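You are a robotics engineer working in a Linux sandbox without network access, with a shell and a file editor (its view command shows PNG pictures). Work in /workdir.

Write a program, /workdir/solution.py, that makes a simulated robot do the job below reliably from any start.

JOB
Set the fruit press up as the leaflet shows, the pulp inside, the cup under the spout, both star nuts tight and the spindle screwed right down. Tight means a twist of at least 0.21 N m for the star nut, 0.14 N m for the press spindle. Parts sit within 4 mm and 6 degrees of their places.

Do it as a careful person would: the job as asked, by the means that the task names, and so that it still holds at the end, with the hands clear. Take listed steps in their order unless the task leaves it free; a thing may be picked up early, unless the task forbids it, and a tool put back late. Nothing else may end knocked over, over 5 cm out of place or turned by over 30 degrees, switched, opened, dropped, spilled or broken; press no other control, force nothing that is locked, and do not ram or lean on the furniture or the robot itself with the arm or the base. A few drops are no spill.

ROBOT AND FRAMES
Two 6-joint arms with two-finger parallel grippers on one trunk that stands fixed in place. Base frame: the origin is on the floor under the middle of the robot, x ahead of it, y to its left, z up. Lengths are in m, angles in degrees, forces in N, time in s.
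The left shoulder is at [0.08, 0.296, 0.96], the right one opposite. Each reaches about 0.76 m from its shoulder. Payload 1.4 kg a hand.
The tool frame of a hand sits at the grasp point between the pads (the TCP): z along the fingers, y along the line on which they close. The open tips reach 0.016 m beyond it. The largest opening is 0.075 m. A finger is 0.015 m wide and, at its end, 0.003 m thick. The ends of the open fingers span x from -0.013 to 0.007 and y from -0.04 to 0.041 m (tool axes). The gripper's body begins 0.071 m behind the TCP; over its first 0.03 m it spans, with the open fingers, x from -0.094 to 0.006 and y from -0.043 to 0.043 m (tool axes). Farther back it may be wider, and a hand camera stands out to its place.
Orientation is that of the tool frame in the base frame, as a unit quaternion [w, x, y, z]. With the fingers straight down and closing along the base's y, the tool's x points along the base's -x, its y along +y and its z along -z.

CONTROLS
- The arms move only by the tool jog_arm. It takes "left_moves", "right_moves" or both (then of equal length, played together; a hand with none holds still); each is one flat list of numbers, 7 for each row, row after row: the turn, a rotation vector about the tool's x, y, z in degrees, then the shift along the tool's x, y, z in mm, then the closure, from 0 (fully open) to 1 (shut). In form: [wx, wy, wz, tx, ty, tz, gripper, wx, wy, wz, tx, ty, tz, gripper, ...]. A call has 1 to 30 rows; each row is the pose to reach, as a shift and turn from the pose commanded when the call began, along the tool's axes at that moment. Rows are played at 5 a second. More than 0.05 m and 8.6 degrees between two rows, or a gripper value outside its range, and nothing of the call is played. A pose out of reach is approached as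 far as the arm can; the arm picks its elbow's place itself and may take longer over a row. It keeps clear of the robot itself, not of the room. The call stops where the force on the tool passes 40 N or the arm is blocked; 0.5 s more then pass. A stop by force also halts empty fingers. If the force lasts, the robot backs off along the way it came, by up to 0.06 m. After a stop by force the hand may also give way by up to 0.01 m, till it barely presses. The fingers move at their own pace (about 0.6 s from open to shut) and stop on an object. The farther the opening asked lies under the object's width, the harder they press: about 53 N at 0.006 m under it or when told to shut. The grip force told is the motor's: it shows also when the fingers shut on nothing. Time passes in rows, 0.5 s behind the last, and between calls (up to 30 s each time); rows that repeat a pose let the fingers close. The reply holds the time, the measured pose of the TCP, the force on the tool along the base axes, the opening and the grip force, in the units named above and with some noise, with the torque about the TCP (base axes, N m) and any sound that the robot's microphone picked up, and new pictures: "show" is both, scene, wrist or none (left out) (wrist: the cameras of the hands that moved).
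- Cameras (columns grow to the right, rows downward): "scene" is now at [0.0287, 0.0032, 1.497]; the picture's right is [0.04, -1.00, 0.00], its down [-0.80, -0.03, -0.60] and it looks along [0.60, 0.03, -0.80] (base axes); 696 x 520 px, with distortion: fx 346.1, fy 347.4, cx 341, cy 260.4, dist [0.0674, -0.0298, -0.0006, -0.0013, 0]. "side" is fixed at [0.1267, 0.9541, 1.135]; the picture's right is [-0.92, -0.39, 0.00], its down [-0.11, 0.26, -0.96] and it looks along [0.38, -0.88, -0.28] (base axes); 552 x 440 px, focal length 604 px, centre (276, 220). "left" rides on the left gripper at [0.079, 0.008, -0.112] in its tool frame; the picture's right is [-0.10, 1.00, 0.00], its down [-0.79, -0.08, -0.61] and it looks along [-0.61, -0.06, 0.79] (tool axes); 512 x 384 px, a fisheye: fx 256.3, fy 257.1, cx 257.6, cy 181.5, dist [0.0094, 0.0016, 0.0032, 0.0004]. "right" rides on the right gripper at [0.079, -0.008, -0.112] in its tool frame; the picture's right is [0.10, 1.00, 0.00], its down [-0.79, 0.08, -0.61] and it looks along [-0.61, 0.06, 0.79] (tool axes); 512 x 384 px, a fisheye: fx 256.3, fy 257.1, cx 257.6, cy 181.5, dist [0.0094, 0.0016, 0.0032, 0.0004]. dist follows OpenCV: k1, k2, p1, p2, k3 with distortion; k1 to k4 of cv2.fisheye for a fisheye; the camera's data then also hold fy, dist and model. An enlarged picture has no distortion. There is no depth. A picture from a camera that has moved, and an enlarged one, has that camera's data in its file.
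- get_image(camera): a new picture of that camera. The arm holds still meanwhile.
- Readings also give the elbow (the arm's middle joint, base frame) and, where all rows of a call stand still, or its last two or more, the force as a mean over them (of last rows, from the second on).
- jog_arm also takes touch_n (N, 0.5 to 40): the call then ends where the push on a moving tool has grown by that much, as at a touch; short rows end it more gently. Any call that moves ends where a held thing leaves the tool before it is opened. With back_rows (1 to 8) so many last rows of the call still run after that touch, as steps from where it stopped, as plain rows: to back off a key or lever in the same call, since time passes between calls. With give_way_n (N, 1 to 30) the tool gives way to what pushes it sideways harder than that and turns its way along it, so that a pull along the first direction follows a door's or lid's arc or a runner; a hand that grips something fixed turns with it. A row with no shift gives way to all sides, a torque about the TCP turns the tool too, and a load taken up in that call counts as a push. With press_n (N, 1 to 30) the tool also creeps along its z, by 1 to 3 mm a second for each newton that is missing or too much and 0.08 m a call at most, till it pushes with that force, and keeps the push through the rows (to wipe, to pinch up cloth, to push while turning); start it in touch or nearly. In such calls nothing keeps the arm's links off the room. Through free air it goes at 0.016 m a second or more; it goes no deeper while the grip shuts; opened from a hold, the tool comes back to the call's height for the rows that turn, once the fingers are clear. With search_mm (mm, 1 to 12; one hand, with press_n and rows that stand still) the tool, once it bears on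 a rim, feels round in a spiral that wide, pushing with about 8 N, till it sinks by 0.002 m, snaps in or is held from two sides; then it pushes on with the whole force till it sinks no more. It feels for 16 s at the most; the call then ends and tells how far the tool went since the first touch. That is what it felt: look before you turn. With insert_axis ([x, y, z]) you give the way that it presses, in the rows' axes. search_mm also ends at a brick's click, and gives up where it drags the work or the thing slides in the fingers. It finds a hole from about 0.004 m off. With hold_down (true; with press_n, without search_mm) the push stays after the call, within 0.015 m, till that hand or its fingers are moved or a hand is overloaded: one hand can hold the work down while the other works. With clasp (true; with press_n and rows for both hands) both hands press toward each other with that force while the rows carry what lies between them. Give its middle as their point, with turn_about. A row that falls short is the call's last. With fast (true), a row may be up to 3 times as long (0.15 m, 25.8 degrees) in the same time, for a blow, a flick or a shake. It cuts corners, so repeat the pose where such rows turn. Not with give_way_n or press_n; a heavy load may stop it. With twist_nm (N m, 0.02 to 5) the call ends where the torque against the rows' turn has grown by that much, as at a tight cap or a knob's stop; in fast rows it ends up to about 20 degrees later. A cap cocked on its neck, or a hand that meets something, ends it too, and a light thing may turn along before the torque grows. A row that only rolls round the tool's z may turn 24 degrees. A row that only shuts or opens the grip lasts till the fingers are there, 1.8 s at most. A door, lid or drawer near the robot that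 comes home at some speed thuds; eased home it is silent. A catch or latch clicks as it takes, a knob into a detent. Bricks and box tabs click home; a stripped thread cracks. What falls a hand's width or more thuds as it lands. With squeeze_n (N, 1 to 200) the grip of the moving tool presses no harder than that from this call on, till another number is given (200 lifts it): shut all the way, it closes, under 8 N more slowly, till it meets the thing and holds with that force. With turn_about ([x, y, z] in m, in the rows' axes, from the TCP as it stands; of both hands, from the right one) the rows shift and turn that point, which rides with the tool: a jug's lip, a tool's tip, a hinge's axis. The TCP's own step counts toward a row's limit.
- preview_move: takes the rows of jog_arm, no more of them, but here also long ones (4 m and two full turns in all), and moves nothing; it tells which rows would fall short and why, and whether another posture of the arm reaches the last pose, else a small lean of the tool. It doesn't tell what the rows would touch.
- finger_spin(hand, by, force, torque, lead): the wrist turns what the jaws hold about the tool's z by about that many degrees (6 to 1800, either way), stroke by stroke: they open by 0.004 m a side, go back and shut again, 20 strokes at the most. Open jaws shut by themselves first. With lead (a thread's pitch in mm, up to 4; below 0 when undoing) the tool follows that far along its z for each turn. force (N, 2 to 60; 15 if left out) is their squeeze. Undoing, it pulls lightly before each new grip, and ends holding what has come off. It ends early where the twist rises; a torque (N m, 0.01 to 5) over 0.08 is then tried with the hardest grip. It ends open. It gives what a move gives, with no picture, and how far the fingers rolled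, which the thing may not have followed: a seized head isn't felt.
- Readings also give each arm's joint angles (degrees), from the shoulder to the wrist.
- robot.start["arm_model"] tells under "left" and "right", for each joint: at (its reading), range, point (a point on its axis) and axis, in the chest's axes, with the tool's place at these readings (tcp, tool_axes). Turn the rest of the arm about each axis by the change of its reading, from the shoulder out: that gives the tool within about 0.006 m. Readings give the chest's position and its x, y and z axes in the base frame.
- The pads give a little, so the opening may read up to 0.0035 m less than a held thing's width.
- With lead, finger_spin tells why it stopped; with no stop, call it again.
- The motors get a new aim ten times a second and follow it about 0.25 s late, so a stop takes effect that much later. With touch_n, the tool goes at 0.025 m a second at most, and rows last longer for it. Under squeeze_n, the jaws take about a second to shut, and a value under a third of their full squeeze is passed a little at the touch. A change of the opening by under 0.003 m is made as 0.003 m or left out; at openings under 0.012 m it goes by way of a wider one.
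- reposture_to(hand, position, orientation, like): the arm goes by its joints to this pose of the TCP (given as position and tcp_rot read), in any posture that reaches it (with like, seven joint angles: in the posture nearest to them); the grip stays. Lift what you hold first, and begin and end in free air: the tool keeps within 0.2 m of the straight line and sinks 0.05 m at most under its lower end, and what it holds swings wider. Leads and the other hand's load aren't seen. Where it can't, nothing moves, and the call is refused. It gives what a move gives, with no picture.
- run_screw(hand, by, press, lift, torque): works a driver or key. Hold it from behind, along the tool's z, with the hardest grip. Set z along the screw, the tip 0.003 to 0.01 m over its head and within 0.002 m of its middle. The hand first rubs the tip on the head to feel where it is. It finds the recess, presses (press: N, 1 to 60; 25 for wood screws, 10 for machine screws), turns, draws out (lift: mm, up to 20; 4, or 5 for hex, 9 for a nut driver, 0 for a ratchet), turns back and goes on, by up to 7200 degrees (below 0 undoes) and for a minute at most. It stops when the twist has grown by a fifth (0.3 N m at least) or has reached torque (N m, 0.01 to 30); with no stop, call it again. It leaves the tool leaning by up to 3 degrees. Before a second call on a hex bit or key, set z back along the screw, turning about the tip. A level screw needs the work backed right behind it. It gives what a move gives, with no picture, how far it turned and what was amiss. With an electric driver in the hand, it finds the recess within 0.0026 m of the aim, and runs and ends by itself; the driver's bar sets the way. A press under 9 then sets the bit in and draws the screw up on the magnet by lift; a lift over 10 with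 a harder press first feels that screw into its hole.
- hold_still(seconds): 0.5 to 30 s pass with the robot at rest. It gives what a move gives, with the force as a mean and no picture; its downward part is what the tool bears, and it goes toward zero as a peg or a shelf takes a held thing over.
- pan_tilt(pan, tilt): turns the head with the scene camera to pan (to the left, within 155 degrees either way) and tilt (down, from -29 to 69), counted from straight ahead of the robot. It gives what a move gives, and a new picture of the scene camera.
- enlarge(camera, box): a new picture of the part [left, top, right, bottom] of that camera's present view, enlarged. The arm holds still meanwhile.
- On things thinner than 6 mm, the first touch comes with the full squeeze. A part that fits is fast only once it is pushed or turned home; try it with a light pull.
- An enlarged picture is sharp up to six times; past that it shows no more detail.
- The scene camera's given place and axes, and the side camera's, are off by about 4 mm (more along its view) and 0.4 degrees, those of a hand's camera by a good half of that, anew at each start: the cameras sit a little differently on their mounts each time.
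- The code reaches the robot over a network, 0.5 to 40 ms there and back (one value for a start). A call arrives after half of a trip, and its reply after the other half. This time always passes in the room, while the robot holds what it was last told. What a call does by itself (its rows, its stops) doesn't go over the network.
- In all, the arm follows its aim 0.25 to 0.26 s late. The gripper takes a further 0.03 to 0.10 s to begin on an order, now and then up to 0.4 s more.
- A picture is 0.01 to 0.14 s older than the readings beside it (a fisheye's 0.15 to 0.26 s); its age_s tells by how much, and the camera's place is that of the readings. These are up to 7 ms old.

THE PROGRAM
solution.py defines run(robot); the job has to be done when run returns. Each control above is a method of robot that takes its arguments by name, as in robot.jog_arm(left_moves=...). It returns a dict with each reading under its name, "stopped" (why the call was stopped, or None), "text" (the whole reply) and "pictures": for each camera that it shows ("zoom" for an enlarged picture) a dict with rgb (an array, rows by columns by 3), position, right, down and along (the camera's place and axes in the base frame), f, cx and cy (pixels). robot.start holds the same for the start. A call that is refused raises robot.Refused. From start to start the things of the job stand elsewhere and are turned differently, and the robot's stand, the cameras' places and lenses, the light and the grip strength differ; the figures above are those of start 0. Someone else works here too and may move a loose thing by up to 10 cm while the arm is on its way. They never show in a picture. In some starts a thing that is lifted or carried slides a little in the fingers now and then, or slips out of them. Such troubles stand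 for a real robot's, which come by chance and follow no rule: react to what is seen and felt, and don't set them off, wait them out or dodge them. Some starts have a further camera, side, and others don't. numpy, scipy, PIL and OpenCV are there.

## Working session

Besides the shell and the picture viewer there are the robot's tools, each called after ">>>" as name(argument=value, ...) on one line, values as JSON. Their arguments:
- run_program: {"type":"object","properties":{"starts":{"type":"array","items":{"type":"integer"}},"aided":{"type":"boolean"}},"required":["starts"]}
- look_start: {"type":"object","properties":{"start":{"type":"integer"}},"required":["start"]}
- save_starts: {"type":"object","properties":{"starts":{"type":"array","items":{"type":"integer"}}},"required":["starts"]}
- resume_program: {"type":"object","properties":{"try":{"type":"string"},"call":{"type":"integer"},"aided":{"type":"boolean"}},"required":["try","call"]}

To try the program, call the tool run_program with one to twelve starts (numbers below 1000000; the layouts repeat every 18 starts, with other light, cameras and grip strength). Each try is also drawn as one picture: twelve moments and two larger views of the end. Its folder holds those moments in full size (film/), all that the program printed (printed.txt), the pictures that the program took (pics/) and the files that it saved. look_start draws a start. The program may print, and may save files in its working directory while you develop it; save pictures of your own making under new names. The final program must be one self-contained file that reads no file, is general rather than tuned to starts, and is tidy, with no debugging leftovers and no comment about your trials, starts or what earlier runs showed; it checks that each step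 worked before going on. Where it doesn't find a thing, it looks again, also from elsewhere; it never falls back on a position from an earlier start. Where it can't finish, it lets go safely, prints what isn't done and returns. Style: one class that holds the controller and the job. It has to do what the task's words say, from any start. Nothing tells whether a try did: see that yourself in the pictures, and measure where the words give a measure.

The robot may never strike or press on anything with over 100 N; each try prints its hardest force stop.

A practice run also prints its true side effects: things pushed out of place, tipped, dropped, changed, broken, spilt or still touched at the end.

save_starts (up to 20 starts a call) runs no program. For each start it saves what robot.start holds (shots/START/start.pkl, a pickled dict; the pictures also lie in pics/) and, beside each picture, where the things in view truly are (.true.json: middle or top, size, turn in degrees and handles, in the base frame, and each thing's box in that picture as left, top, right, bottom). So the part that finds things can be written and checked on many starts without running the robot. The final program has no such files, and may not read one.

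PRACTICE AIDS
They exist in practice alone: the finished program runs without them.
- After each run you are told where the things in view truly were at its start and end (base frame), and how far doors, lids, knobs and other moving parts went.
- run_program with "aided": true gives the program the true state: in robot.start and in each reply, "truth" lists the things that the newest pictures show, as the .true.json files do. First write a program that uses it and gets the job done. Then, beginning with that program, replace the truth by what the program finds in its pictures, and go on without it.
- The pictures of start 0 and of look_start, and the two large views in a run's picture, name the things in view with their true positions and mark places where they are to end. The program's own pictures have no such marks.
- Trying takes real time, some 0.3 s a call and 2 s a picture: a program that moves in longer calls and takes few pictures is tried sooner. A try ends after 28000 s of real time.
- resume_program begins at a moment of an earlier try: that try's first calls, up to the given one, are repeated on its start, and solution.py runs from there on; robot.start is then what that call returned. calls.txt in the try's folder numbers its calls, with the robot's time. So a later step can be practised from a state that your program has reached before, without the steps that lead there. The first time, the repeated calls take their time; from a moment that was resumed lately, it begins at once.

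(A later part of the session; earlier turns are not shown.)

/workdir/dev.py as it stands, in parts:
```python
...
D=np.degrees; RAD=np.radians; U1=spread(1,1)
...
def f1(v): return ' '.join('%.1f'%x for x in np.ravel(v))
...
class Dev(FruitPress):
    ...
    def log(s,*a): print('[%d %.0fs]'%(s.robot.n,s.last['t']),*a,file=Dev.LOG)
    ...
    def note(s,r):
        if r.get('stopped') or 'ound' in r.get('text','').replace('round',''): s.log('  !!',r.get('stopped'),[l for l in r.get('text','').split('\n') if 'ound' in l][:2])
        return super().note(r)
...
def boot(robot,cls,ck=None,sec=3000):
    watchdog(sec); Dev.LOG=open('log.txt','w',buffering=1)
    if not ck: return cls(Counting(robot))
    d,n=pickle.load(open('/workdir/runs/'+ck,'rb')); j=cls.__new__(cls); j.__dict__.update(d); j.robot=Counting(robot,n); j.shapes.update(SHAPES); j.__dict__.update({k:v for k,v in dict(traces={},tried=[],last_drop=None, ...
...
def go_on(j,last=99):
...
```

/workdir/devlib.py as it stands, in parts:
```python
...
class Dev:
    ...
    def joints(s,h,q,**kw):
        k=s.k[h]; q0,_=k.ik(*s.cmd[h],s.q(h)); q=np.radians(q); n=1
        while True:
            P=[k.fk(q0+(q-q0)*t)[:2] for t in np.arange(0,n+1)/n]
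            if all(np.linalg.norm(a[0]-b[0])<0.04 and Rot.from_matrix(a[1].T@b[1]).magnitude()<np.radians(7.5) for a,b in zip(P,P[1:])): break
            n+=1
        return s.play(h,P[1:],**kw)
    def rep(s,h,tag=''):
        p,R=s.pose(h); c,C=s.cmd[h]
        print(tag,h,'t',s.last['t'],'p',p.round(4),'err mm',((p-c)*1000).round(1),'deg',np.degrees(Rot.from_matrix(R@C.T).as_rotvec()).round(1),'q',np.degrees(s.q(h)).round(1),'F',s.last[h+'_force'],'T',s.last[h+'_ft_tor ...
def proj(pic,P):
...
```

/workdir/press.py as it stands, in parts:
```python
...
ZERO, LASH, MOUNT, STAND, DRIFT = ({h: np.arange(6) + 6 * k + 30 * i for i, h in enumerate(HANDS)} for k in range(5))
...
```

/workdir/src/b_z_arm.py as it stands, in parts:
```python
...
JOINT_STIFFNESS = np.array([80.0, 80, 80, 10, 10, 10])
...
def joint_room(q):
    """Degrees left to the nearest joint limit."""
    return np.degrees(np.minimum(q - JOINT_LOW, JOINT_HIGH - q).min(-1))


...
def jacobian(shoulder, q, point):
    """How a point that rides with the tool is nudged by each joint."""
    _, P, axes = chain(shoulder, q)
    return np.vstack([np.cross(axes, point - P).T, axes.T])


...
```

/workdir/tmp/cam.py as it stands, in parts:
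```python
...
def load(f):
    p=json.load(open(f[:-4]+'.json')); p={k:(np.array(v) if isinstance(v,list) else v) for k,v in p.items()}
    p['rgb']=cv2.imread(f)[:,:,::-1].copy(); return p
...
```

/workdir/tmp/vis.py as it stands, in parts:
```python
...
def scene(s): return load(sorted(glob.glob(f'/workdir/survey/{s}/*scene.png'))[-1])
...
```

```bash
cd /workdir; sed -n '/CHOOSE parcel/,/CHECKPOINT 02/p' runs/031_start34/log.txt | cut -c1-170; grep -E "SITS parcel|SITS plate|CHOOSE parcel" runs/031_start*/log.txt | cut -c10-170; sed -n '/sweep nut0/,/CHECKPOINT 16/p' runs/031_start40/log.txt | grep -E "sweep|rest|settle" | head -12| cut -c1-150
```

```text
[115 225s] CHOOSE parcel -> seat right tilt 42 w 59 drop 0 via (0, 0, 35) effort 1.2 at 538.7 94.7
[119 237s]   measure parcel 1.00/1.00 0.7 -0.3 0.7 0.0 -0.0 -0.0
[119 237s]   looked TRUTH parcel 2.0 -0.7 0.2 tilt 0 est 0.0 yaw 17.2 off -1.3 2.2 -1.3
[120 239s]   glide -1.5 6.5 1.6 err 2.1 -0.9 0.2 0.2 -0.2 -0.3 F 6.5 5.0 -2.1 
[121 240s]   settle True 1 2.2 -0.9 0.2 0.2 -0.2 -0.3 -> -0.1 0.0 -1.5 0.3 0.5 0.3
[122 243s]   glide -0.0 0.1 -27.6 err 4.6 1.2 4.5 0.4 -0.6 -0.4 F 0.5 -1.6 3.2 
[123 245s]   glide -4.6 -1.2 39.5 err -0.1 0.2 -0.3 0.4 -0.1 0.3 F -1.0 -2.0 -4.9 
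[125 247s]   rest 2 0.0 0.1 -0.5 0.4 0.0 -0.1 q 40.4 56.8 63.0 18.4 -4.7 10.7
[126 247s]   measure parcel 0.98/0.98 -2.0 1.8 0.4 -0.0 -0.0 -0.0
[126 247s]   looked TRUTH parcel 1.4 2.0 0.7 tilt 0 est 0.1 yaw 17.2 off -1.3 2.2 -1.3
[127 249s]   glide -2.4 0.9 -16.0 err 4.2 -0.1 3.8 0.2 -0.6 -0.2 F 0.2 -1.2 3.8 
[128 251s]   settle True 1 4.3 -0.1 3.9 0.2 -0.6 -0.2 -> 0.1 -0.5 2.0 0.2 0.6 0.4
[129 254s]   glide -0.2 0.5 -31.1 err 2.6 1.9 3.7 0.4 -0.5 -0.2 F 1.1 0.0 3.6 
[132 258s]   settle False 3 2.7 1.9 3.8 0.4 -0.5 -0.2 -> 2.4 1.4 3.7 0.4 -0.5 -0.1
[134 264s]   close 2 gap 0.0 0.0
PRINT Trying again: the parcel is not between the fingers. 
[140 282s]   base scene True share 0.89 moved 0.3 0.1 0.1 0.0 -0.0 0.2 | base 0.2 0.1 0.0 0.2
[142 283s]   base scene True share 0.90 moved 0.0 0.0 0.0 0.0 -0.0 0.1 | base 0.0 -0.0 -0.0 0.1
[143 283s]   measure parcel 0.32/0.32 -1.8 0.4 -0.3 -0.0 -0.0 -0.0
[143 283s]   measure parcel 0.50/0.50 -4.3 17.3 0.0 -0.1 -0.0 -0.0
[143 283s]   measure parcel 1.00/1.00 44.0 13.5 0.4 -0.0 0.0 0.6
[143 283s]   sight scene parcel True
[152 290s]   measure parcel 0.08/0.08 -0.5 0.1 -0.1 -0.0 -0.0 -0.0
[152 290s]   measure parcel 0.20/0.20 -1.4 13.8 0.2 -0.1 -0.0 -0.0
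[152 290s]   measure parcel 0.94/0.94 43.2 13.3 0.0 -0.0 0.0 2.6
[152 290s]   sight left parcel True
[152 290s] inspect parcel 537.4 96.2 True 580.6 109.5 742.0
[152 290s] FOUND parcel 580.6 109.5 742.0 lean 0
[152 290s] CHOOSE parcel -> seat left tilt 54 w 59 drop 0 via (0, 0, 35) effort 1.1 at 580.6 109.5
[156 300s]   measure parcel 0.97/0.75 0.5 3.6 -1.5 0.0 -0.1 0.0
[156 300s]   looked TRUTH parcel -3.7 0.4 -0.8 tilt 0 est 0.1 yaw 20.6 off -1.6 2.3 -1.3
[157 302s]   glide 2.1 2.9 -15.0 err -1.2 -1.0 0.5 -0.0 0.3 -0.4 F 0.0 -0.4 3.2 
[158 304s]   glide 1.2 1.0 -29.6 err -1.4 -0.4 -0.9 0.1 0.4 -0.2 F -0.6 -0.8 3.3 
[159 307s]   close 1 gap 59.5 6.1
[169 321s]   rest 8 -0.1 -0.1 -0.1 -0.0 0.0 -0.1 q -17.8 27.6 82.3 11.2 -30.4 26.9
[170 321s]   measure parcel 0.95/0.84 0.1 -0.4 -1.0 -0.4 -0.2 -0.1
[170 321s]   held 1.2 0.7 1.5 0.8 2.1 0.8 TRUTH parcel -2.2 0.0 0.5 tilt 13 est 13.4 yaw -40.8 off -1.6 2.3 -1.3
[174 330s]   base left True share 0.44 moved -1.4 -0.6 0.7 -0.1 0.1 0.0 | base -0.2 -0.0 0.1 0.0
[174 330s]   measure parcel 0.95/0.85 0.1 0.2 -0.7 -0.0 -0.1 0.0
[174 330s]   held 1.1 0.6 1.4 0.8 1.9 0.8 TRUTH parcel -2.8 0.2 1.9 tilt 2 est 0.3 yaw -35.1 off -1.4 2.4 -1.4
[176 334s]   glide 0.8 -0.3 -11.9 err 0.9 -0.2 0.2 -0.1 -0.2 0.1 F 1.3 -1.6 2.4 
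[178 336s]   rest 2 -0.0 -0.0 0.1 -0.2 0.1 0.0 q -46.5 58.0 61.4 18.2 36.6 -33.5
[179 336s]   base left True share 0.42 moved -0.4 -0.0 -0.0 -0.0 -0.0 0.0 | base -0.1 0.1 0.2 0.0
[179 336s]   measure parcel 0.92/0.69 0.2 0.1 -0.2 -0.0 -0.0 -0.0
[179 336s]   held 1.1 0.6 1.4 0.8 1.8 0.7 TRUTH parcel -2.5 0.4 1.4 tilt 1 est 0.3 yaw -35.9 off -1.3 2.3 -1.6
[184 344s]   settle True 5 1.7 -0.2 -0.1 -0.1 -0.3 0.1 -> 1.1 -0.7 0.4 -0.2 -0.2 0.0
[187 349s]   settle False 3 1.1 -0.7 3.9 -0.2 -0.2 0.0 -> 1.8 -0.3 3.5 -0.4 0.5 -0.6
[191 353s]   base left True share 0.53 moved -0.3 -0.5 0.9 -0.1 -0.0 0.0 | base -0.0 -0.1 -0.2 -0.0
[191 353s]   measure parcel 0.97/0.85 0.3 0.3 1.9 -0.3 -0.2 -0.0
[191 353s]   sight left parcel True
[191 353s] SITS parcel True 0.3 0.3 1.9 targetTRUTH parcel -4.0 0.4 -1.5 tilt 0 est 0.0 yaw -34.0 off -1.3 2.4 -1.4
[191 353s] CHECKPOINT 02 cpu 40
start18/log.txt:[82 195s] CHOOSE parcel -> seat left tilt 42 w 59 drop 0 via (0, 0, 35) effort 1.0 at 679.4 289.5
start18/log.txt:[114 258s] SITS parcel True 0.3 1.0 1.2 targetTRUTH parcel -3.0 -0.8 -1.5 tilt 0 est 0.0 yaw -42.0 off 1.7 -3.8 -0.7
start18/log.txt:[648 1153s] SITS plate True -0.8 -0.3 1.1 targetTRUTH plate 0.6 -0.8 -1.5 tilt 0 est 0.0 yaw -16.0 off 3.5 -0.6 -1.7
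start25/log.txt:[80 171s] CHOOSE parcel -> seat left tilt 54 w 59 drop 0 via (0, 0, 35) effort 0.9 at 576.2 288.4
start25/log.txt:[112 233s] SITS parcel True 0.2 -0.3 0.9 targetTRUTH parcel -0.0 0.8 -1.5 tilt 0 est 0.0 yaw -12.0 off -16.2 -4.3 3.1
start25/log.txt:[467 916s] SITS plate True -1.0 -0.6 0.3 targetTRUTH plate 3.1 -0.2 -1.5 tilt 0 est 0.0 yaw -7.0 off -16.7 -4.6 2.8
start28/log.txt:[80 185s] CHOOSE parcel -> seat left tilt 42 w 59 drop 0 via (0, 0, 35) effort 0.8 at 525.4 153.0
start28/log.txt:[109 241s] SITS parcel True 0.6 0.4 2.0 targetTRUTH parcel -4.4 0.3 -1.5 tilt 0 est 0.0 yaw -34.0 off -4.0 -6.3 -2.0
start28/log.txt:[450 904s] SITS plate True -1.4 -0.4 0.2 targetTRUTH plate 2.0 0.2 -1.5 tilt 0 est 0.0 yaw 42.0 off -5.0 -6.2 -1.1
start31/log.txt:[80 194s] CHOOSE parcel -> seat right tilt 24 w 59 drop 0 via (0, 0, 35) effort 0.7 at 553.4 -165.4
start31/log.txt:[104 236s] SITS parcel True -0.2 -0.5 -0.4 targetTRUTH parcel 0.0 0.1 -1.5 tilt 0 est 0.0 yaw -11.0 off -3.6 -0.1 -1.2
start31/log.txt:[474 926s] SITS plate True -1.3 0.3 -0.1 targetTRUTH plate 1.9 -0.0 -1.5 tilt 0 est 0.0 yaw -1.0 off -3.1 -0.5 -1.6
start32/log.txt:[96 216s] CHOOSE parcel -> seat left tilt 54 w 59 drop 0 via (0, 0, 35) effort 0.9 at 407.2 293.9
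start32/log.txt:[127 273s] SITS parcel True 0.2 -0.5 2.6 targetTRUTH parcel 1.0 -0.2 -1.5 tilt 0 est 0.0 yaw -26.0 off -0.0 5.4 0.8
start32/log.txt:[798 1380s] SITS plate True -0.7 -0.5 0.5 targetTRUTH plate 2.6 0.4 -1.5 tilt 0 est 0.0 yaw -43.0 off -0.7 5.5 0.5
start33/log.txt:[77 164s] CHOOSE parcel -> seat left tilt 54 w 59 drop 0 via (0, 0, 35) effort 0.9 at 484.0 467.5
start33/log.txt:[111 226s] SITS parcel True -0.3 -1.9 2.6 targetTRUTH parcel 0.3 3.0 -1.5 tilt 0 est 0.0 yaw -29.0 off -5.4 -2.4 -1.1
start33/log.txt:[582 1054s] SITS plate True -0.3 0.4 0.5 targetTRUTH plate 4.3 0.0 -1.5 tilt 0 est 0.0 yaw 30.0 off -5.2 -1.3 -0.0
start34/log.txt:[115 225s] CHOOSE parcel -> seat right tilt 42 w 59 drop 0 via (0, 0, 35) effort 1.2 at 538.7 94.7
start34/log.txt:[152 290s] CHOOSE parcel -> seat left tilt 54 w 59 drop 0 via (0, 0, 35) effort 1.1 at 580.6 109.5
start34/log.txt:[191 353s] SITS parcel True 0.3 0.3 1.9 targetTRUTH parcel -4.0 0.4 -1.5 tilt 0 est 0.0 yaw -34.0 off -1.3 2.4 -1.4
start34/log.txt:[622 1141s] SITS plate True -0.8 -0.5 0.4 targetTRUTH plate 3.0 -0.4 -1.5 tilt 0 est 0.0 yaw -27.0 off -1.8 2.6 -0.5
start35/log.txt:[84 196s] CHOOSE parcel -> seat left tilt 42 w 59 drop 0 via (0, 0, 35) effort 0.8 at 591.9 286.4
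start35/log.txt:[114 253s] SITS parcel True 0.3 -0.3 1.8 targetTRUTH parcel -3.2 0.6 -1.5 tilt 0 est 0.0 yaw -22.0 off 11.1 4.9 -4.4
start35/log.txt:[489 982s] SITS plate True -1.0 -2.0 0.8 targetTRUTH plate 0.5 -0.8 -1.5 tilt 0 est 0.0 yaw 30.0 off 11.1 4.6 -4.9
start37/log.txt:[85 180s] CHOOSE parcel -> seat left tilt 24 w 59 drop 0 via (0, 0, 35) effort 0.7 at 499.1 181.4
start37/log.txt:[112 225s] SITS parcel True -0.5 0.4 -0.4 targetTRUTH parcel -0.6 -0.4 -1.5 tilt 0 est 0.0 yaw 8.0 off 4.8 -1.7 0.7
start37/log.txt:[461 893s] SITS plate True -0.6 -0.9 0.5 targetTRUTH plate 1.7 0.1 -1.5 tilt 0 est 0.0 yaw 26.0 off 5.2 -0.8 -0.2
start38/log.txt:[86 207s] CHOOSE parcel -> seat left tilt 48 w 59 drop 0 via (0, 0, 35) effort 0.8 at 475.0 355.3
start38/log.txt:[114 262s] SITS parcel True 0.4 -0.0 1.3 targetTRUTH parcel -3.0 -0.4 -1.5 tilt 0 est 0.0 yaw -44.0 off 0.0 4.0 -0.8
start38/log.txt:[492 973s] SITS plate True -0.6 -1.4 0.3 targetTRUTH plate 2.4 1.8 -1.5 tilt 0 est 0.0 yaw -45.0 off 0.1 4.3 -0.8
start40/log.txt:[97 235s] CHOOSE parcel -> seat left tilt 30 w 59 drop 0 via (0, 0, 35) effort 0.7 at 556.5 141.5
start40/log.txt:[124 292s] SITS parcel True 1.1 0.4 -1.0 targetTRUTH parcel 0.8 -0.8 -1.5 tilt 0 est 0.0 yaw -3.0 off -4.0 -1.9 -1.6
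start40/log.txt:[536 1087s] SITS plate True -1.4 0.3 0.8 targetTRUTH plate 1.9 0.7 -1.5 tilt 0 est 0.0 yaw -10.0 off -4.2 -1.4 -1.2
start42/log.txt:[83 199s] CHOOSE parcel -> seat left tilt 24 w 59 drop 0 via (0, 0, 35) effort 0.7 at 487.0 154.8
start42/log.txt:[109 248s] SITS parcel True -0.3 1.1 -1.4 targetTRUTH parcel 1.0 -0.5 -1.5 tilt 0 est 0.0 yaw -19.0 off -5.8 -2.7 0.7
start42/log.txt:[698 1303s] SITS plate True -1.0 -1.7 0.3 targetTRUTH plate 3.3 1.1 -1.5 tilt 0 est 0.0 yaw -18.0 off -4.4 -2.0 0.0
[610 1224s] sweep nut0 left 12 [225.  142.5  60. ]
[613 1233s]   rest 2 0.0 0.1 -0.1 0.1 -0.0 0.0 q -39.5 39.0 50.5 77.1 1.5 2.2
[618 1242s]   settle False 2 3.6 -2.9 8.5 -0.6 -1.2 -0.1 -> 2.7 -2.1 6.3 -0.4 -1.0 -0.1
[624 1260s]   settle False 2 3.9 -2.5 9.3 -0.8 -1.1 -0.1 -> 2.5 -1.7 5.5 -0.5 -0.6 0.0
[630 1278s]   settle True 2 4.1 -3.0 9.5 -0.9 -1.0 -0.4 -> 0.8 -1.1 2.9 -0.4 -0.1 0.6
[638 1297s]   settle True 2 3.7 -3.3 9.7 -0.7 -1.1 0.1 -> 0.7 -1.3 2.3 -0.1 -0.2 -0.0
[644 1315s]   settle False 2 3.7 -3.1 9.4 -0.8 -1.1 -0.2 -> 0.9 -1.8 4.5 -0.4 -0.3 -0.0
[650 1332s]   settle False 2 3.9 -2.7 9.8 -1.0 -1.0 0.2 -> 1.4 -1.1 4.0 -0.5 -0.3 0.0
[656 1350s]   settle True 2 4.4 -4.4 9.0 -0.9 -1.3 -0.4 -> 1.3 -1.3 2.4 -0.1 -0.5 0.1
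[663 1368s]   settle True 1 5.9 -4.7 9.9 -1.1 -1.5 -0.2 -> -0.1 -0.5 1.7 -0.0 0.1 0.3
[669 1386s]   settle True 2 5.7 -3.7 11.1 -0.8 -1.4 0.2 -> 0.1 -0.9 2.2 -0.1 0.3 0.2
[675 1404s]   settle True 2 4.8 -3.6 10.3 -1.2 -1.3 -0.2 -> 0.5 -0.6 1.5 -0.4 -0.1 -0.0
```

```bash
cd /workdir; grep -h CHECKPOINT runs/031_start40/log.txt | sed -n '15,17p'; cat > solution.py <<'E'
import sys; sys.path.insert(0,'/workdir')
from dev import *
class X(Dev):
    def play(s,h,path,rest=0,*a,**k):
        q0=s.joints(h); ok=super().play(h,path,rest,*a,**k)
        if getattr(s,'scr',0):
            z=s.cal[ZERO[h]]; s.log('   play',len(path),k,'want',f1(D(path[-1]-q0)),'last3',f1(D(path[-1]-path[max(0,len(path)-4)])),'| miss',f1(D(path[-1]-s.joints(h))),'| aim-q',f1(D(s.aim[h]-s.q[h])),'| q',f1(D(s.q[h])))
            if rest>=3:
                q=s.q[h]; s.note(s.robot.hold_still(seconds=.5)) if s.hold else 0; s.hold and s.log('      later',f1(D(s.q[h]-q)))
            s.scr+=1
            if s.scr>s.N: raise KeyboardInterrupt
        return ok
    def screw(s,name): s.scr=1; return super().screw(name)
X.hold=False; X.N=26
def run(robot): go_on(boot(robot,X,'031_start40/ck/15.pkl',900))
E
python3 - <<'E'
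import json,glob
for f in sorted(glob.glob('/workdir/shots/*/pics/*scene.true.json'))[:40]:
    t=json.load(open(f)); t=t['things'] if isinstance(t,dict) else t
    print(f.split('/')[3],[x['size'] for x in t if 'pulp' in x['name']],end='; ')
E
```

```text
[536 1087s] CHECKPOINT 14 cpu 137
[580 1164s] CHECKPOINT 15 cpu 140
[722 1525s] CHECKPOINT 16 cpu 147
0 [[0.06, 0.06, 0.054]]; 1 [[0.06, 0.06, 0.054]]; 10 [[0.06, 0.06, 0.054]]; 11 [[0.06, 0.06, 0.054]]; 12 [[0.06, 0.06, 0.054]]; 13 [[0.06, 0.06, 0.054]]; 14 [[0.06, 0.06, 0.054]]; 15 [[0.06, 0.06, 0.054]]; 16 [[0.06, 0.06, 0.054]]; 17 [[0.06, 0.06, 0.054]]; 2 [[0.06, 0.06, 0.054]]; 3 [[0.06, 0.06, 0.054]]; 4 [[0.06, 0.06, 0.054]]; 5 [[0.06, 0.06, 0.054]]; 6 [[0.06, 0.06, 0.054]]; 7 [[0.06, 0.06, 0.054]]; 8 [[0.06, 0.06, 0.054]]; 9 [[0.06, 0.06, 0.054]]; 
```

>>> resume_program(try="031_start40", call=580)

```text
start 40: the program ran to its end; ended at 1482 s after 129 calls; force stops 0; side effects: press nut2 is still touched; picture: runs/034_start40/film.png
truly, at the start (base frame, m): press base middle [0.378, 0.113, 0.838], turned -91.0 degrees; oak stave middle [0.314, 0.413, 0.791], turned -97.0 degrees; oak stave middle [0.309, 0.377, 0.791], turned -97.0 degrees; oak stave middle [0.305, 0.341, 0.791], turned -97.0 degrees; oak stave middle [0.301, 0.306, 0.791], turned -97.0 degrees; oak stave middle [0.296, 0.27, 0.791], turned -97.0 degrees; oak stave middle [0.365, 0.407, 0.791], turned -97.0 degrees; oak stave middle [0.361, 0.371, 0.791], turned -97.0 degrees; oak stave middle [0.357, 0.335, 0.791], turned -97.0 degrees; oak stave middle [0.352, 0.299, 0.791], turned -97.0 degrees; oak stave middle [0.348, 0.264, 0.791], turned -97.0 degrees; strainer dish middle [0.33, -0.325, 0.749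], turned -179.0 degrees; apple pulp parcel middle [0.552, 0.139, 0.767], turned -56.0 degrees; top hoop middle [0.522, -0.141, 0.748], turned -75.0 degrees; pressing plate middle [0.35, -0.091, 0.757], turned -106.0 degrees; cross beam middle [0.235, -0.15, 0.752], turned -91.0 degrees
truly, at the end (base frame, m): press base middle [0.378, 0.113, 0.838], turned -91.0 degrees; oak stave middle [0.456, 0.096, 0.837], turned -109.0 degrees; oak stave middle [0.456, 0.127, 0.837], turned 107.0 degrees; oak stave middle [0.436, 0.071, 0.837], turned -145.0 degrees; oak stave middle [0.407, 0.062, 0.837], turned 179.0 degrees; oak stave middle [0.409, 0.163, 0.837], turned 179.0 degrees; oak stave middle [0.359, 0.098, 0.837], turned 107.0 degrees; oak stave middle [0.379, 0.154, 0.837], turned -145.0 degrees; oak stave middle [0.377, 0.072, 0.837], turned 143.0 degrees; oak stave middle [0.438, 0.153, 0.837], turned 142.0 degrees; oak stave middle [0.36, 0.129, 0.837], turned 71.0 degrees; strainer dish middle [0.407, 0.111, 0.801], turned -76.0 degrees; apple pulp parcel middle [0.409, 0.113, 0.823], turned -178.0 degrees; top hoop middle [0.408, 0.113, 0.878], turned -38.0 degrees; pressing plate middle [0.406, 0.113, 0.867], turned -81.0 degrees; cross beam middle [0.408, 0.113, 0.92], turned -91.0 degrees
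Trying again: the nut0 is not between the fingers.
```

```bash
cd /workdir; sed -n '/sweep/,$p' runs/034_start40/log.txt | grep -E "play|settle|sweep" | cut -c1-260; grep -E "measure parcel" runs/031_start{28,34,35,32,37}/log.txt | cut -c10-90 | head -40
```

```text
[623 1239s] sweep nut0 left 12 [225.  142.5  60. ]
[624 1246s]    play 24 {} want -12.4 6.6 -13.2 -1.4 18.6 100.9 last3 -1.1 0.3 0.4 -1.3 1.7 9.2 | miss 0.0 -0.5 1.4 -0.7 -0.2 0.2 | aim-q -0.6 0.4 3.2 -1.9 1.1 0.7 | q -39.6 38.7 51.0 76.8 1.7 1.9
[627 1249s]    play 6 {} want -0.0 -1.8 8.6 -6.7 -0.2 0.1 last3 -0.0 -0.4 2.3 -1.8 -0.1 0.0 | miss -0.0 -0.0 1.2 -0.6 0.2 0.0 | aim-q -0.4 -2.0 2.9 -1.9 -0.1 0.7 | q -39.5 36.9 58.5 70.8 1.3 2.0
[628 1253s]    play 14 {'fast': True} want 0.6 3.0 -4.3 12.1 12.0 -81.6 last3 0.0 0.7 -1.3 3.0 0.6 -12.2 | miss 0.0 -0.2 2.2 -1.0 -0.2 0.3 | aim-q 0.0 0.6 1.6 -0.9 1.1 -0.5 | q -38.7 40.2 52.0 83.9 13.5 -79.9
[629 1255s]    play 2 {} want 0.0 0.0 1.9 -0.7 0.0 0.2 last3 0.0 0.0 0.9 -0.3 0.0 0.1 | miss 0.0 0.1 1.6 -0.5 0.1 -0.3 | aim-q -0.2 -0.4 3.3 -1.7 0.5 0.4 | q -38.8 40.1 52.3 83.7 13.4 -79.4
[630 1256s]    play 2 {} want 0.0 0.0 1.8 -0.6 0.0 -0.2 last3 0.0 0.0 0.9 -0.3 0.0 -0.1 | miss 0.0 0.0 1.4 -0.4 0.0 -0.1 | aim-q -0.3 -0.6 3.1 -1.7 0.5 -0.7 | q -38.8 40.0 52.7 83.4 13.4 -79.6
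[630 1256s]   settle False 2 3.1 -2.1 8.1 -0.5 -0.9 0.3 -> 2.5 -2.1 6.0 -0.5 -0.7 -0.1
[634 1263s]    play 2 {} want -0.0 0.0 -0.0 0.0 0.0 0.0 last3 0.0 0.0 0.0 0.0 0.0 0.0 | miss 0.0 -0.0 0.2 -0.1 -0.1 0.0 | aim-q -0.1 -0.6 0.8 -0.7 0.3 -0.1 | q -38.9 39.6 52.5 84.6 13.0 -79.4
[635 1269s]    play 27 {} want 98.9 -54.6 57.5 -4.6 -13.0 79.5 last3 7.4 -4.7 7.1 -0.5 -1.0 6.0 | miss 0.5 0.9 -1.0 0.6 -0.5 0.5 | aim-q 0.5 -0.6 0.9 -0.8 -0.8 1.0 | q 59.6 -16.0 111.0 79.4 0.5 -0.4
[648 1278s]    play 18 {} want -86.5 40.6 -45.6 -3.2 -8.1 -80.9 last3 -8.6 4.0 -4.5 -0.3 -0.8 -8.0 | miss 0.3 0.7 -0.6 0.6 -0.5 0.3 | aim-q -0.3 1.4 -1.2 -0.7 -0.8 -0.4 | q -27.5 24.0 66.0 75.3 -7.2 -81.3
[650 1279s] sweep nut0 left 12 [225.  142.5  60. ]
[651 1285s]    play 17 {} want -12.1 14.0 -13.2 0.5 8.7 83.4 last3 -1.4 1.7 -1.6 0.1 1.0 9.9 | miss 0.1 0.4 -0.5 0.2 -0.4 -0.1 | aim-q -0.3 1.3 -1.4 0.5 0.7 0.5 | q -39.6 37.7 53.2 75.8 1.8 2.3
[654 1288s]    play 5 {} want 0.1 -0.8 6.5 -5.7 -0.4 -0.2 last3 0.0 -0.2 2.5 -2.3 -0.2 -0.1 | miss 0.1 0.3 -0.9 0.3 0.1 -0.1 | aim-q 0.1 -1.5 0.8 -0.9 -0.6 -0.7 | q -39.5 36.6 60.6 69.9 1.4 2.2
[655 1292s]    play 14 {'fast': True} want 0.6 3.2 -6.2 12.9 11.9 -81.8 last3 0.0 0.7 -1.3 3.0 0.6 -12.3 | miss 0.2 0.0 0.1 0.5 -0.1 -0.1 | aim-q 0.3 1.2 -0.9 0.9 0.8 -0.6 | q -38.9 39.9 54.2 82.3 13.4 -79.4
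[657 1300s]    play 24 {'free': False, 'press': 1.0, 'fast': True} want -1.0 -0.3 0.9 -0.9 -24.1 163.5 last3 -0.0 0.8 -1.4 3.2 -0.7 13.1 | miss -0.1 -0.2 0.6 -0.5 0.2 -0.2 | aim-q -0.4 1.2 -0.3 0.0 -0.6 0.3 | q -40.1 40.1 54.0 83.1 -10.7 84.2
[659 1307s]    play 24 {'fast': True} want 1.1 -0.2 0.4 -0.3 24.0 -163.6 last3 0.0 0.8 -1.4 3.2 0.7 -13.1 | miss -0.1 0.4 -0.6 0.3 0.1 -0.2 | aim-q 0.2 1.5 -1.6 0.9 1.0 -0.8 | q -38.7 39.5 55.1 82.4 13.2 -79.4
[661 1315s]    play 24 {'free': False, 'press': 1.0, 'fast': True} want -1.2 -0.1 0.6 -0.7 -24.0 163.7 last3 -0.0 0.8 -1.4 3.2 -0.7 13.1 | miss 0.0 0.2 -0.2 0.3 0.3 0.6 | aim-q -0.3 1.8 -1.2 1.0 -0.4 1.1 | q -40.2 39.6 54.9 82.2 -10.8 83.4
[663 1322s]    play 24 {'fast': True} want 1.2 -0.6 0.3 -0.4 24.0 -163.5 last3 0.0 0.8 -1.4 3.2 0.7 -13.1 | miss -0.0 -0.3 0.4 -0.2 -0.2 -0.1 | aim-q 0.2 0.9 -0.8 0.4 0.7 -0.7 | q -38.8 40.2 54.3 82.8 13.5 -79.5
[665 1329s]    play 24 {'free': False, 'press': 1.0, 'fast': True} want -1.1 -0.5 0.9 -0.9 -24.1 163.7 last3 -0.0 0.8 -1.3 3.2 -0.7 13.1 | miss -0.0 -0.1 0.2 -0.1 0.5 0.4 | aim-q -0.3 1.3 -0.7 0.5 -0.3 0.9 | q -40.2 39.9 54.7 82.4 -10.9 83.6
[667 1336s]    play 24 {'fast': True} want 1.2 -0.3 0.2 -0.3 24.2 -163.4 last3 0.0 0.8 -1.4 3.2 0.7 -13.1 | miss 0.1 0.1 -0.3 0.3 -0.3 -0.0 | aim-q 0.3 1.3 -1.3 0.9 0.6 -0.7 | q -38.8 39.7 55.1 82.1 13.6 -79.5
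[671 1345s]    play 24 {'free': False, 'press': 1.0, 'fast': True} want -1.1 -0.2 0.6 -0.7 -24.1 163.7 last3 -0.0 0.8 -1.3 3.2 -0.7 13.1 | miss 0.0 -0.1 0.1 0.0 0.3 0.6 | aim-q -0.2 1.4 -0.8 0.7 -0.6 1.1 | q -40.2 39.9 55.0 82.1 -10.7 83.4
[673 1352s]    play 24 {'fast': True} want 1.2 -0.2 0.2 -0.1 24.1 -163.3 last3 0.0 0.8 -1.3 3.2 0.7 -13.1 | miss 0.0 -0.2 0.4 -0.1 0.2 0.1 | aim-q 0.3 1.0 -0.8 0.6 1.0 -0.6 | q -38.8 40.0 54.7 82.3 13.1 -79.6
[675 1360s]    play 24 {'free': False, 'press': 1.0, 'fast': True} want -1.1 -0.6 1.3 -1.3 -23.7 163.7 last3 -0.0 0.8 -1.3 3.2 -0.7 13.1 | miss -0.1 0.4 -0.7 0.6 0.4 0.6 | aim-q -0.4 1.9 -1.5 1.3 -0.4 1.1 | q -40.1 39.3 56.0 81.4 -10.8 83.4
[677 1367s]    play 24 {'fast': True} want 1.1 -0.4 0.0 -0.2 24.1 -163.6 last3 0.0 0.8 -1.3 3.2 0.7 -13.1 | miss 0.1 -0.6 1.3 -0.9 -0.2 0.2 | aim-q 0.4 0.6 0.2 -0.2 0.6 -0.5 | q -38.8 40.3 54.0 82.9 13.5 -79.7
[679 1375s]    play 24 {'free': False, 'press': 1.0, 'fast': True} want -1.1 -0.5 1.1 -1.0 -24.1 163.7 last3 -0.0 0.8 -1.3 3.2 -0.7 13.1 | miss -0.2 0.2 -0.1 0.2 0.7 0.4 | aim-q -0.4 1.4 -0.8 0.6 -0.1 0.9 | q -40.0 39.6 55.6 81.6 -11.2 83.6
[681 1382s]    play 24 {'fast': True} want 1.0 -0.2 0.2 -0.0 24.5 -163.4 last3 0.0 0.8 -1.3 3.2 0.7 -13.1 | miss -0.1 -0.2 0.6 -0.3 -0.0 0.0 | aim-q 0.2 0.8 -0.3 0.2 0.7 -0.6 | q -38.6 39.9 54.9 82.2 13.3 -79.6
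[683 1390s]    play 24 {'free': False, 'press': 1.0, 'fast': True} want -1.3 -0.1 0.6 -0.7 -23.9 163.7 last3 -0.0 0.8 -1.3 3.2 -0.7 13.1 | miss -0.0 -0.2 0.7 -0.4 0.6 0.6 | aim-q -0.3 1.0 0.1 -0.1 -0.2 1.1 | q -40.1 39.9 55.0 82.1 -11.1 83.4
[685 1397s]    play 24 {'fast': True} want 1.1 -0.5 0.4 -0.2 24.5 -163.6 last3 0.0 0.8 -1.3 3.2 0.7 -13.1 | miss 0.0 -0.3 0.9 -0.6 -0.1 -0.0 | aim-q 0.3 0.6 0.2 -0.3 0.6 -0.6 | q -38.8 40.0 54.8 82.4 13.4 -79.5
[689 1406s]    play 24 {'free': False, 'press': 1.0, 'fast': True} want -1.2 -0.3 0.8 -0.8 -24.0 163.6 last3 -0.0 0.8 -1.3 3.2 -0.7 13.1 | miss -0.0 -0.1 0.4 -0.2 0.4 0.8 | aim-q -0.3 1.0 -0.1 -0.1 -0.5 1.3 | q -40.1 39.7 55.4 81.7 -10.9 83.2
[691 1413s]    play 24 {'fast': True} want 1.1 0.0 0.1 0.2 24.2 -163.5 last3 0.0 0.8 -1.3 3.2 0.7 -13.1 | miss 0.1 0.3 -0.3 0.4 0.0 0.1 | aim-q 0.3 1.1 -1.0 0.5 0.7 -0.5 | q -38.8 39.4 56.1 81.2 13.3 -79.6
[693 1420s]    play 24 {'free': False, 'press': 1.0, 'fast': True} want -1.2 -0.1 0.5 -0.6 -23.9 163.7 last3 -0.0 0.8 -1.3 3.2 -0.7 13.1 | miss -0.1 -0.1 0.3 -0.1 0.4 0.6 | aim-q -0.3 1.1 -0.3 0.2 -0.5 1.1 | q -40.1 39.7 55.7 81.5 -10.9 83.4
[695 1428s]    play 24 {'fast': True} want 1.1 -0.4 0.3 -0.3 24.2 -163.5 last3 0.0 0.8 -1.3 3.2 0.7 -13.1 | miss 0.0 0.2 0.0 -0.0 0.1 -0.1 | aim-q 0.3 1.1 -0.7 0.2 0.8 -0.6 | q -38.8 39.5 55.9 81.5 13.2 -79.4
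[697 1439s]    play 27 {'free': False, 'press': 1.0, 'twist_nm': 0.1} want -1.1 0.2 0.1 -0.3 -23.8 163.7 last3 -0.0 0.7 -1.2 2.9 -0.6 11.8 | miss -0.1 0.5 -0.6 0.6 0.3 0.4 | aim-q -0.3 1.8 -1.1 0.9 -0.5 0.9 | q -40.1 39.1 56.7 80.6 -10.8 83.6
[699 1446s]    play 24 {'fast': True} want 1.1 0.5 -0.6 0.7 24.1 -163.2 last3 0.0 0.8 -1.3 3.2 0.7 -13.1 | miss -0.0 0.5 -0.5 0.6 -0.3 0.3 | aim-q 0.3 1.4 -1.3 0.9 0.5 -0.3 | q -38.7 39.2 56.7 80.7 13.6 -79.8
[701 1459s]    play 27 {'free': False, 'press': 1.0, 'twist_nm': 0.1} want -1.2 -0.2 1.0 -0.9 -24.1 163.7 last3 -0.0 0.7 -1.2 2.9 -0.6 11.8 | miss 0.0 0.5 -0.6 0.6 0.6 0.2 | aim-q -0.3 1.9 -1.3 1.1 -0.3 0.8 | q -40.2 39.1 57.0 80.5 -11.0 83.8
[703 1466s]    play 24 {'fast': True} want 1.1 -0.1 -0.4 0.2 24.4 -163.7 last3 0.0 0.8 -1.3 3.2 0.7 -13.1 | miss -0.0 -0.2 0.2 -0.3 0.1 -0.1 | aim-q 0.3 0.9 -0.7 0.2 0.7 -0.5 | q -38.7 39.8 56.1 81.4 13.2 -79.4
[707 1480s]    play 27 {'free': False, 'press': 1.0, 'twist_nm': 0.1} want -1.2 -0.3 0.7 -0.7 -23.7 163.5 last3 -0.0 0.7 -1.2 2.9 -0.6 11.8 | miss -0.1 0.3 -0.6 0.6 0.5 0.4 | aim-q -0.3 1.6 -1.2 1.0 -0.4 0.9 | q -40.1 39.3 57.1 80.3 -11.0 83.6
start28/log.txt:[86 203s]   measure parcel 1.00/1.00 -0.2 2.1 -0.1 -0.0 -0.0 0.0
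start28/log.txt:[93 216s]   measure parcel 0.93/0.88 -0.2 0.5 1.0 0.3 1.2 0.0
start28/log.txt:[97 226s]   measure parcel 0.62/0.59 0.3 -0.1 -0.1 -0.0 -0.5 0.0
start28/log.txt:[97 226s]   measure parcel 0.90/0.83 -3.6 0.2 -3.7 0.8 5.7 -0.1
start28/log.txt:[101 230s]   measure parcel 0.96/0.73 -0.3 0.3 -0.2 0.3 0.7 0.0
start28/log.txt:[109 241s]   measure parcel 1.00/0.89 0.6 0.4 2.0 -0.3 -0.3 0.0
start34/log.txt:[119 237s]   measure parcel 1.00/1.00 0.7 -0.3 0.7 0.0 -0.0 -0.0
start34/log.txt:[126 247s]   measure parcel 0.98/0.98 -2.0 1.8 0.4 -0.0 -0.0 -0.0
start34/log.txt:[143 283s]   measure parcel 0.32/0.32 -1.8 0.4 -0.3 -0.0 -0.0 -0.
start34/log.txt:[143 283s]   measure parcel 0.50/0.50 -4.3 17.3 0.0 -0.1 -0.0 -0.
start34/log.txt:[143 283s]   measure parcel 1.00/1.00 44.0 13.5 0.4 -0.0 0.0 0.6
start34/log.txt:[152 290s]   measure parcel 0.08/0.08 -0.5 0.1 -0.1 -0.0 -0.0 -0.
start34/log.txt:[152 290s]   measure parcel 0.20/0.20 -1.4 13.8 0.2 -0.1 -0.0 -0.
start34/log.txt:[152 290s]   measure parcel 0.94/0.94 43.2 13.3 0.0 -0.0 0.0 2.6
start34/log.txt:[156 300s]   measure parcel 0.97/0.75 0.5 3.6 -1.5 0.0 -0.1 0.0
start34/log.txt:[170 321s]   measure parcel 0.95/0.84 0.1 -0.4 -1.0 -0.4 -0.2 -0.
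start34/log.txt:[174 330s]   measure parcel 0.95/0.85 0.1 0.2 -0.7 -0.0 -0.1 0.0
start34/log.txt:[179 336s]   measure parcel 0.92/0.69 0.2 0.1 -0.2 -0.0 -0.0 -0.0
start34/log.txt:[191 353s]   measure parcel 0.97/0.85 0.3 0.3 1.9 -0.3 -0.2 -0.0
start35/log.txt:[89 212s]   measure parcel 1.00/1.00 2.0 1.7 0.4 -0.0 -0.0 0.0
start35/log.txt:[99 230s]   measure parcel 0.95/0.89 -0.7 0.6 1.0 -0.0 1.8 0.0
start35/log.txt:[103 239s]   measure parcel 0.91/0.86 -0.7 0.1 -0.0 -0.1 1.0 0.0
start35/log.txt:[107 244s]   measure parcel 0.93/0.75 -0.4 0.0 0.1 -0.2 0.6 0.0
start35/log.txt:[114 253s]   measure parcel 1.00/0.88 0.3 -0.3 1.8 0.1 -0.0 0.0
start32/log.txt:[101 232s]   measure parcel 1.00/1.00 0.9 1.3 0.2 -0.0 -0.0 0.0
start32/log.txt:[110 247s]   measure parcel 0.97/0.86 -0.5 -0.2 0.8 0.4 0.3 0.1
start32/log.txt:[114 257s]   measure parcel 0.97/0.86 0.0 -0.2 -0.1 -0.0 -0.0 -0.
start32/log.txt:[118 261s]   measure parcel 1.00/0.72 -0.2 0.0 -0.1 -0.0 0.4 0.0
start32/log.txt:[127 273s]   measure parcel 0.97/0.83 0.2 -0.5 2.6 0.4 0.8 -0.0
start37/log.txt:[89 191s]   measure parcel 0.96/0.96 -3.1 2.0 -0.5 0.0 -0.0 0.0
start37/log.txt:[97 205s]   measure parcel 0.96/0.90 1.1 -0.2 0.2 -0.7 -0.8 0.0
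start37/log.txt:[100 210s]   measure parcel 1.00/0.93 0.2 -0.1 -0.0 -0.3 -0.4 0.0
start37/log.txt:[104 214s]   measure parcel 1.00/0.89 0.1 -0.1 -0.0 -0.2 -0.4 0.0
start37/log.txt:[112 225s]   measure parcel 0.98/0.98 -0.5 0.4 -0.4 -0.1 -0.4 0.0
```

```bash
cd /workdir; sed -n '1,/\[648/p' runs/034_start40/log.txt | grep -vE "held|measure|  base" | cut -c1-200; grep -n "" runs/034_start40/calls.txt | sed -n '596,640p' | cut -d: -f2 | tr '\n' ';'
```

```text
[580 1164s] CHOOSE nut0 -> seat left tilt 18 w 29 drop 0 via (0, 0, 25) effort 0.8 at 233.1 29.0
[585 1181s]   looked 
[586 1184s]   glide -0.5 0.5 -30.4 err 1.0 -0.2 1.7 -0.1 -0.4 -0.1 F 1.7 0.3 2.2 
[587 1186s]   glide -1.0 0.2 -17.3 err 0.8 -0.4 1.8 -0.2 -0.2 -0.1 F 0.0 0.2 2.5 
[588 1187s]   settle True 1 0.8 -0.5 1.8 -0.2 -0.2 -0.1 -> 0.6 0.2 1.0 0.1 -0.1 -0.0
[589 1189s]   close 1 gap 28.9 31.9
[598 1207s]   glide -2.9 1.9 -21.1 err 2.5 -2.1 5.7 -0.6 -0.7 -0.1 F 9.6 -3.3 1.9 
[605 1217s]   settle True 5 2.3 -1.9 5.6 -0.6 -0.7 -0.1 -> 1.2 -1.2 0.0 -0.1 -0.5 -4.1
[606 1218s]   glide -1.1 1.2 -9.0 err 0.7 -0.5 2.9 -0.1 -0.0 -0.1 F 10.3 -3.4 2.2 
[608 1220s]   seen_inside False
[609 1222s]   glide -0.7 0.4 6.1 err 3.3 -1.9 9.7 -0.6 -0.9 -0.0 F -0.3 0.6 -3.3 
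[616 1231s]   settle True 5 3.3 -1.7 10.0 0.9 -1.5 -0.1 -> 0.8 -0.3 2.1 0.5 -0.6 -5.5
[617 1233s]   glide -0.7 0.5 -11.1 err 0.6 -0.4 2.4 0.0 -0.3 -0.1 F 8.9 -4.3 1.8 
[619 1234s]   seen_inside True
[623 1239s]   sight left nut0 True
[623 1239s] SITS nut0 True -0.2 0.4 0.6 target
[623 1239s] sweep nut0 left 12 [225.  142.5  60. ]
[624 1246s]    play 24 {} want -12.4 6.6 -13.2 -1.4 18.6 100.9 last3 -1.1 0.3 0.4 -1.3 1.7 9.2 | miss 0.0 -0.5 1.4 -0.7 -0.2 0.2 | aim-q -0.6 0.4 3.2 -1.9 1.1 0.7 | q -39.6 38.7 51.0 76.8 1.7 1.9
[626 1247s]   screw seen 190.8419147601431 counted 191.0
[627 1249s]    play 6 {} want -0.0 -1.8 8.6 -6.7 -0.2 0.1 last3 -0.0 -0.4 2.3 -1.8 -0.1 0.0 | miss -0.0 -0.0 1.2 -0.6 0.2 0.0 | aim-q -0.4 -2.0 2.9 -1.9 -0.1 0.7 | q -39.5 36.9 58.5 70.8 1.3 2.0
[628 1253s]    play 14 {'fast': True} want 0.6 3.0 -4.3 12.1 12.0 -81.6 last3 0.0 0.7 -1.3 3.0 0.6 -12.2 | miss 0.0 -0.2 2.2 -1.0 -0.2 0.3 | aim-q 0.0 0.6 1.6 -0.9 1.1 -0.5 | q -38.7 40.2 52.0 83.9 13
[629 1255s]    play 2 {} want 0.0 0.0 1.9 -0.7 0.0 0.2 last3 0.0 0.0 0.9 -0.3 0.0 0.1 | miss 0.0 0.1 1.6 -0.5 0.1 -0.3 | aim-q -0.2 -0.4 3.3 -1.7 0.5 0.4 | q -38.8 40.1 52.3 83.7 13.4 -79.4
[630 1256s]    play 2 {} want 0.0 0.0 1.8 -0.6 0.0 -0.2 last3 0.0 0.0 0.9 -0.3 0.0 -0.1 | miss 0.0 0.0 1.4 -0.4 0.0 -0.1 | aim-q -0.3 -0.6 3.1 -1.7 0.5 -0.7 | q -38.8 40.0 52.7 83.4 13.4 -79.6
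[630 1256s]   settle False 2 3.1 -2.1 8.1 -0.5 -0.9 0.3 -> 2.5 -2.1 6.0 -0.5 -0.7 -0.1
[632 1260s]   fix_aim set()
[632 1260s]   close 2 gap 0.0 24.4
PRINT Trying again: the nut0 is not between the fingers. 
[634 1263s]    play 2 {} want -0.0 0.0 -0.0 0.0 0.0 0.0 last3 0.0 0.0 0.0 0.0 0.0 0.0 | miss 0.0 -0.0 0.2 -0.1 -0.1 0.0 | aim-q -0.1 -0.6 0.8 -0.7 0.3 -0.1 | q -38.9 39.6 52.5 84.6 13.0 -79.4
[635 1269s]    play 27 {} want 98.9 -54.6 57.5 -4.6 -13.0 79.5 last3 7.4 -4.7 7.1 -0.5 -1.0 6.0 | miss 0.5 0.9 -1.0 0.6 -0.5 0.5 | aim-q 0.5 -0.6 0.9 -0.8 -0.8 1.0 | q 59.6 -16.0 111.0 79.4 0.5 -0.4
[640 1271s]   sight scene nut0 True
[641 1271s]   sight scene nut0 False
[648 1278s]    play 18 {} want -86.5 40.6 -45.6 -3.2 -8.1 -80.9 last3 -8.6 4.0 -4.5 -0.3 -0.8 -8.0 | miss 0.3 0.7 -0.6 0.6 -0.5 0.3 | aim-q -0.3 1.4 -1.2 -0.7 -0.8 -0.4 | q -27.5 24.0 66.0 75.3 -7.2 -
596 1204.7 s hold_still;597 1204.7 s enlarge;598 1207.3 s jog_arm;599 1208.4 s hold_still;600 1208.4 s enlarge;601 1210.6 s jog_arm;602 1212.1 s jog_arm;603 1213.7 s jog_arm;604 1215.2 s jog_arm;605 1216.8 s jog_arm;606 1218.5 s jog_arm;607 1219.5 s hold_still;608 1219.6 s enlarge;609 1221.5 s jog_arm;610 1222.5 s hold_still;611 1222.5 s enlarge;612 1224.7 s jog_arm;613 1226.2 s jog_arm;614 1227.8 s jog_arm;615 1229.3 s jog_arm;616 1230.9 s jog_arm;617 1232.8 s jog_arm;618 1233.9 s hold_still;619 1233.9 s enlarge;620 1235.6 s jog_arm;621 1237.7 s jog_arm;622 1238.8 s hold_still;623 1238.8 s enlarge;624 1246.0 s jog_arm;625 1247.1 s hold_still;626 1247.1 s enlarge;627 1249.3 s jog_arm;628 1253.3 s jog_arm;629 1254.8 s jog_arm;630 1256.4 s jog_arm;631 1259.1 s jog_arm;632 1259.9 s reposture_to;633 1261.2 s jog_arm;634 1262.8 s jog_arm;635 1268.8 s jog_arm;636 1269.9 s pan_tilt;637 1269.9 s enlarge;638 1271.4 s pan_tilt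;639 1271.4 s enlarge;640 1271.9 s enlarge;
```

```bash
cd /workdir; cat >> dev.py <<'E'
def implied(s,h):
    """aim minus reading, by the motors' force"""
    J=jacobian(s.shoulder[h],s.q[h],s.read[h][:3,3]); return -(J[:3].T@s.last[h+'_force']+J[3:].T@s.last[h+'_ft_torque'])/JOINT_STIFFNESS
class Verbose(Dev):
    N=40
    def send(s,h,aims,path=(),**o):
        n=s.robot.n; ok=super().send(h,aims,path,**o); A=D(np.array(aims))
        s.log('   send',len(aims),{k:v for k,v in o.items()},'room %.1f'%joint_room(np.array(aims)).min(),'end %.1f'%joint_room(s.aim[h]),'| aim-q',f1(D(s.aim[h]-s.q[h])),'| implied',f1(D(implied(s,h))),'| q',f1(D(s.q[h])),'' if ok else s.last['text'][:300].replace('\n',' '))
        s.cnt=getattr(s,'cnt',0)+1
        if s.cnt>s.N: raise KeyboardInterrupt
        return ok
E
cat > solution.py <<'E'
import sys; sys.path.insert(0,'/workdir')
from dev import *
Verbose.N=24
def run(robot): go_on(boot(robot,Verbose,'031_start33/ck/14.pkl',900))
E
grep -n "def jacobian" -A8 src/b_z_arm.py
```

```text
63:def jacobian(shoulder, q, point):
64-    """How a point that rides with the tool is nudged by each joint."""
65-    _, P, axes = chain(shoulder, q)
66-    return np.vstack([np.cross(axes, point - P).T, axes.T])
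67-
68-
69-# ---------------------------------------------------------------- the gripper (tool frame, mm)
70-
71-FULL_OPENING = 75.0
```

>>> resume_program(try="031_start33", call=582)

```text
start 33: the program ran to its end; ended at 1126 s after 44 calls; force stops 0; side effects: press beam is still touched; picture: runs/035_start33/film.png
truly, at the start (base frame, m): press base middle [0.604, 0.007, 0.838], turned -96.0 degrees; oak stave middle [0.434, 0.307, 0.791], turned -90.0 degrees; oak stave middle [0.434, 0.271, 0.791], turned -90.0 degrees; oak stave middle [0.434, 0.235, 0.791], turned -90.0 degrees; oak stave middle [0.434, 0.199, 0.791], turned -90.0 degrees; oak stave middle [0.434, 0.163, 0.791], turned -90.0 degrees; oak stave middle [0.486, 0.307, 0.791], turned -90.0 degrees; oak stave middle [0.486, 0.271, 0.791], turned -90.0 degrees; oak stave middle [0.486, 0.235, 0.791], turned -90.0 degrees; oak stave middle [0.486, 0.199, 0.791], turned -90.0 degrees; oak stave middle [0.486, 0.163, 0.791], turned -90.0 degrees; strainer dish middle [0.499, -0.404, 0.749], turned -45.0 degrees; apple pulp parcel middle [0.48, 0.463, 0.767], turned 47.0 degrees; top hoop middle [0.646, -0.191, 0.748], turned -89.0 degrees; pressing plate middle [0.516, -0.25, 0.757], turned -95.0 degrees; cross beam middle [0.386, -0.311, 0.752], turned 79.0 degrees
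truly, at the end (base frame, m): press base middle [0.604, 0.007, 0.838], turned -96.0 degrees; oak stave middle [0.588, 0.024, 0.837], turned -114.0 degrees; oak stave middle [0.609, 0.047, 0.837], turned -150.0 degrees; oak stave middle [0.639, 0.054, 0.837], turned 174.0 degrees; oak stave middle [0.683, 0.014, 0.837], turned -78.0 degrees; oak stave middle [0.668, 0.041, 0.837], turned -42.0 degrees; oak stave middle [0.6, -0.035, 0.837], turned 138.0 degrees; oak stave middle [0.628, -0.047, 0.837], turned -6.0 degrees; oak stave middle [0.583, -0.007, 0.837], turned -78.0 degrees; oak stave middle [0.68, -0.017, 0.837], turned -114.0 degrees; oak stave middle [0.659, -0.04, 0.837], turned -150.0 degrees; strainer dish middle [0.634, 0.003, 0.801], turned -23.0 degrees; apple pulp parcel middle [0.633, 0.001, 0.823], turned 23.0 degrees; top hoop middle [0.632, 0.003, 0.878], turned -116.0 degrees; pressing plate middle [0.631, 0.002, 0.867], turned -36.0 degrees; cross beam middle [0.633, 0.004, 0.946], turned 84.0 degrees
```

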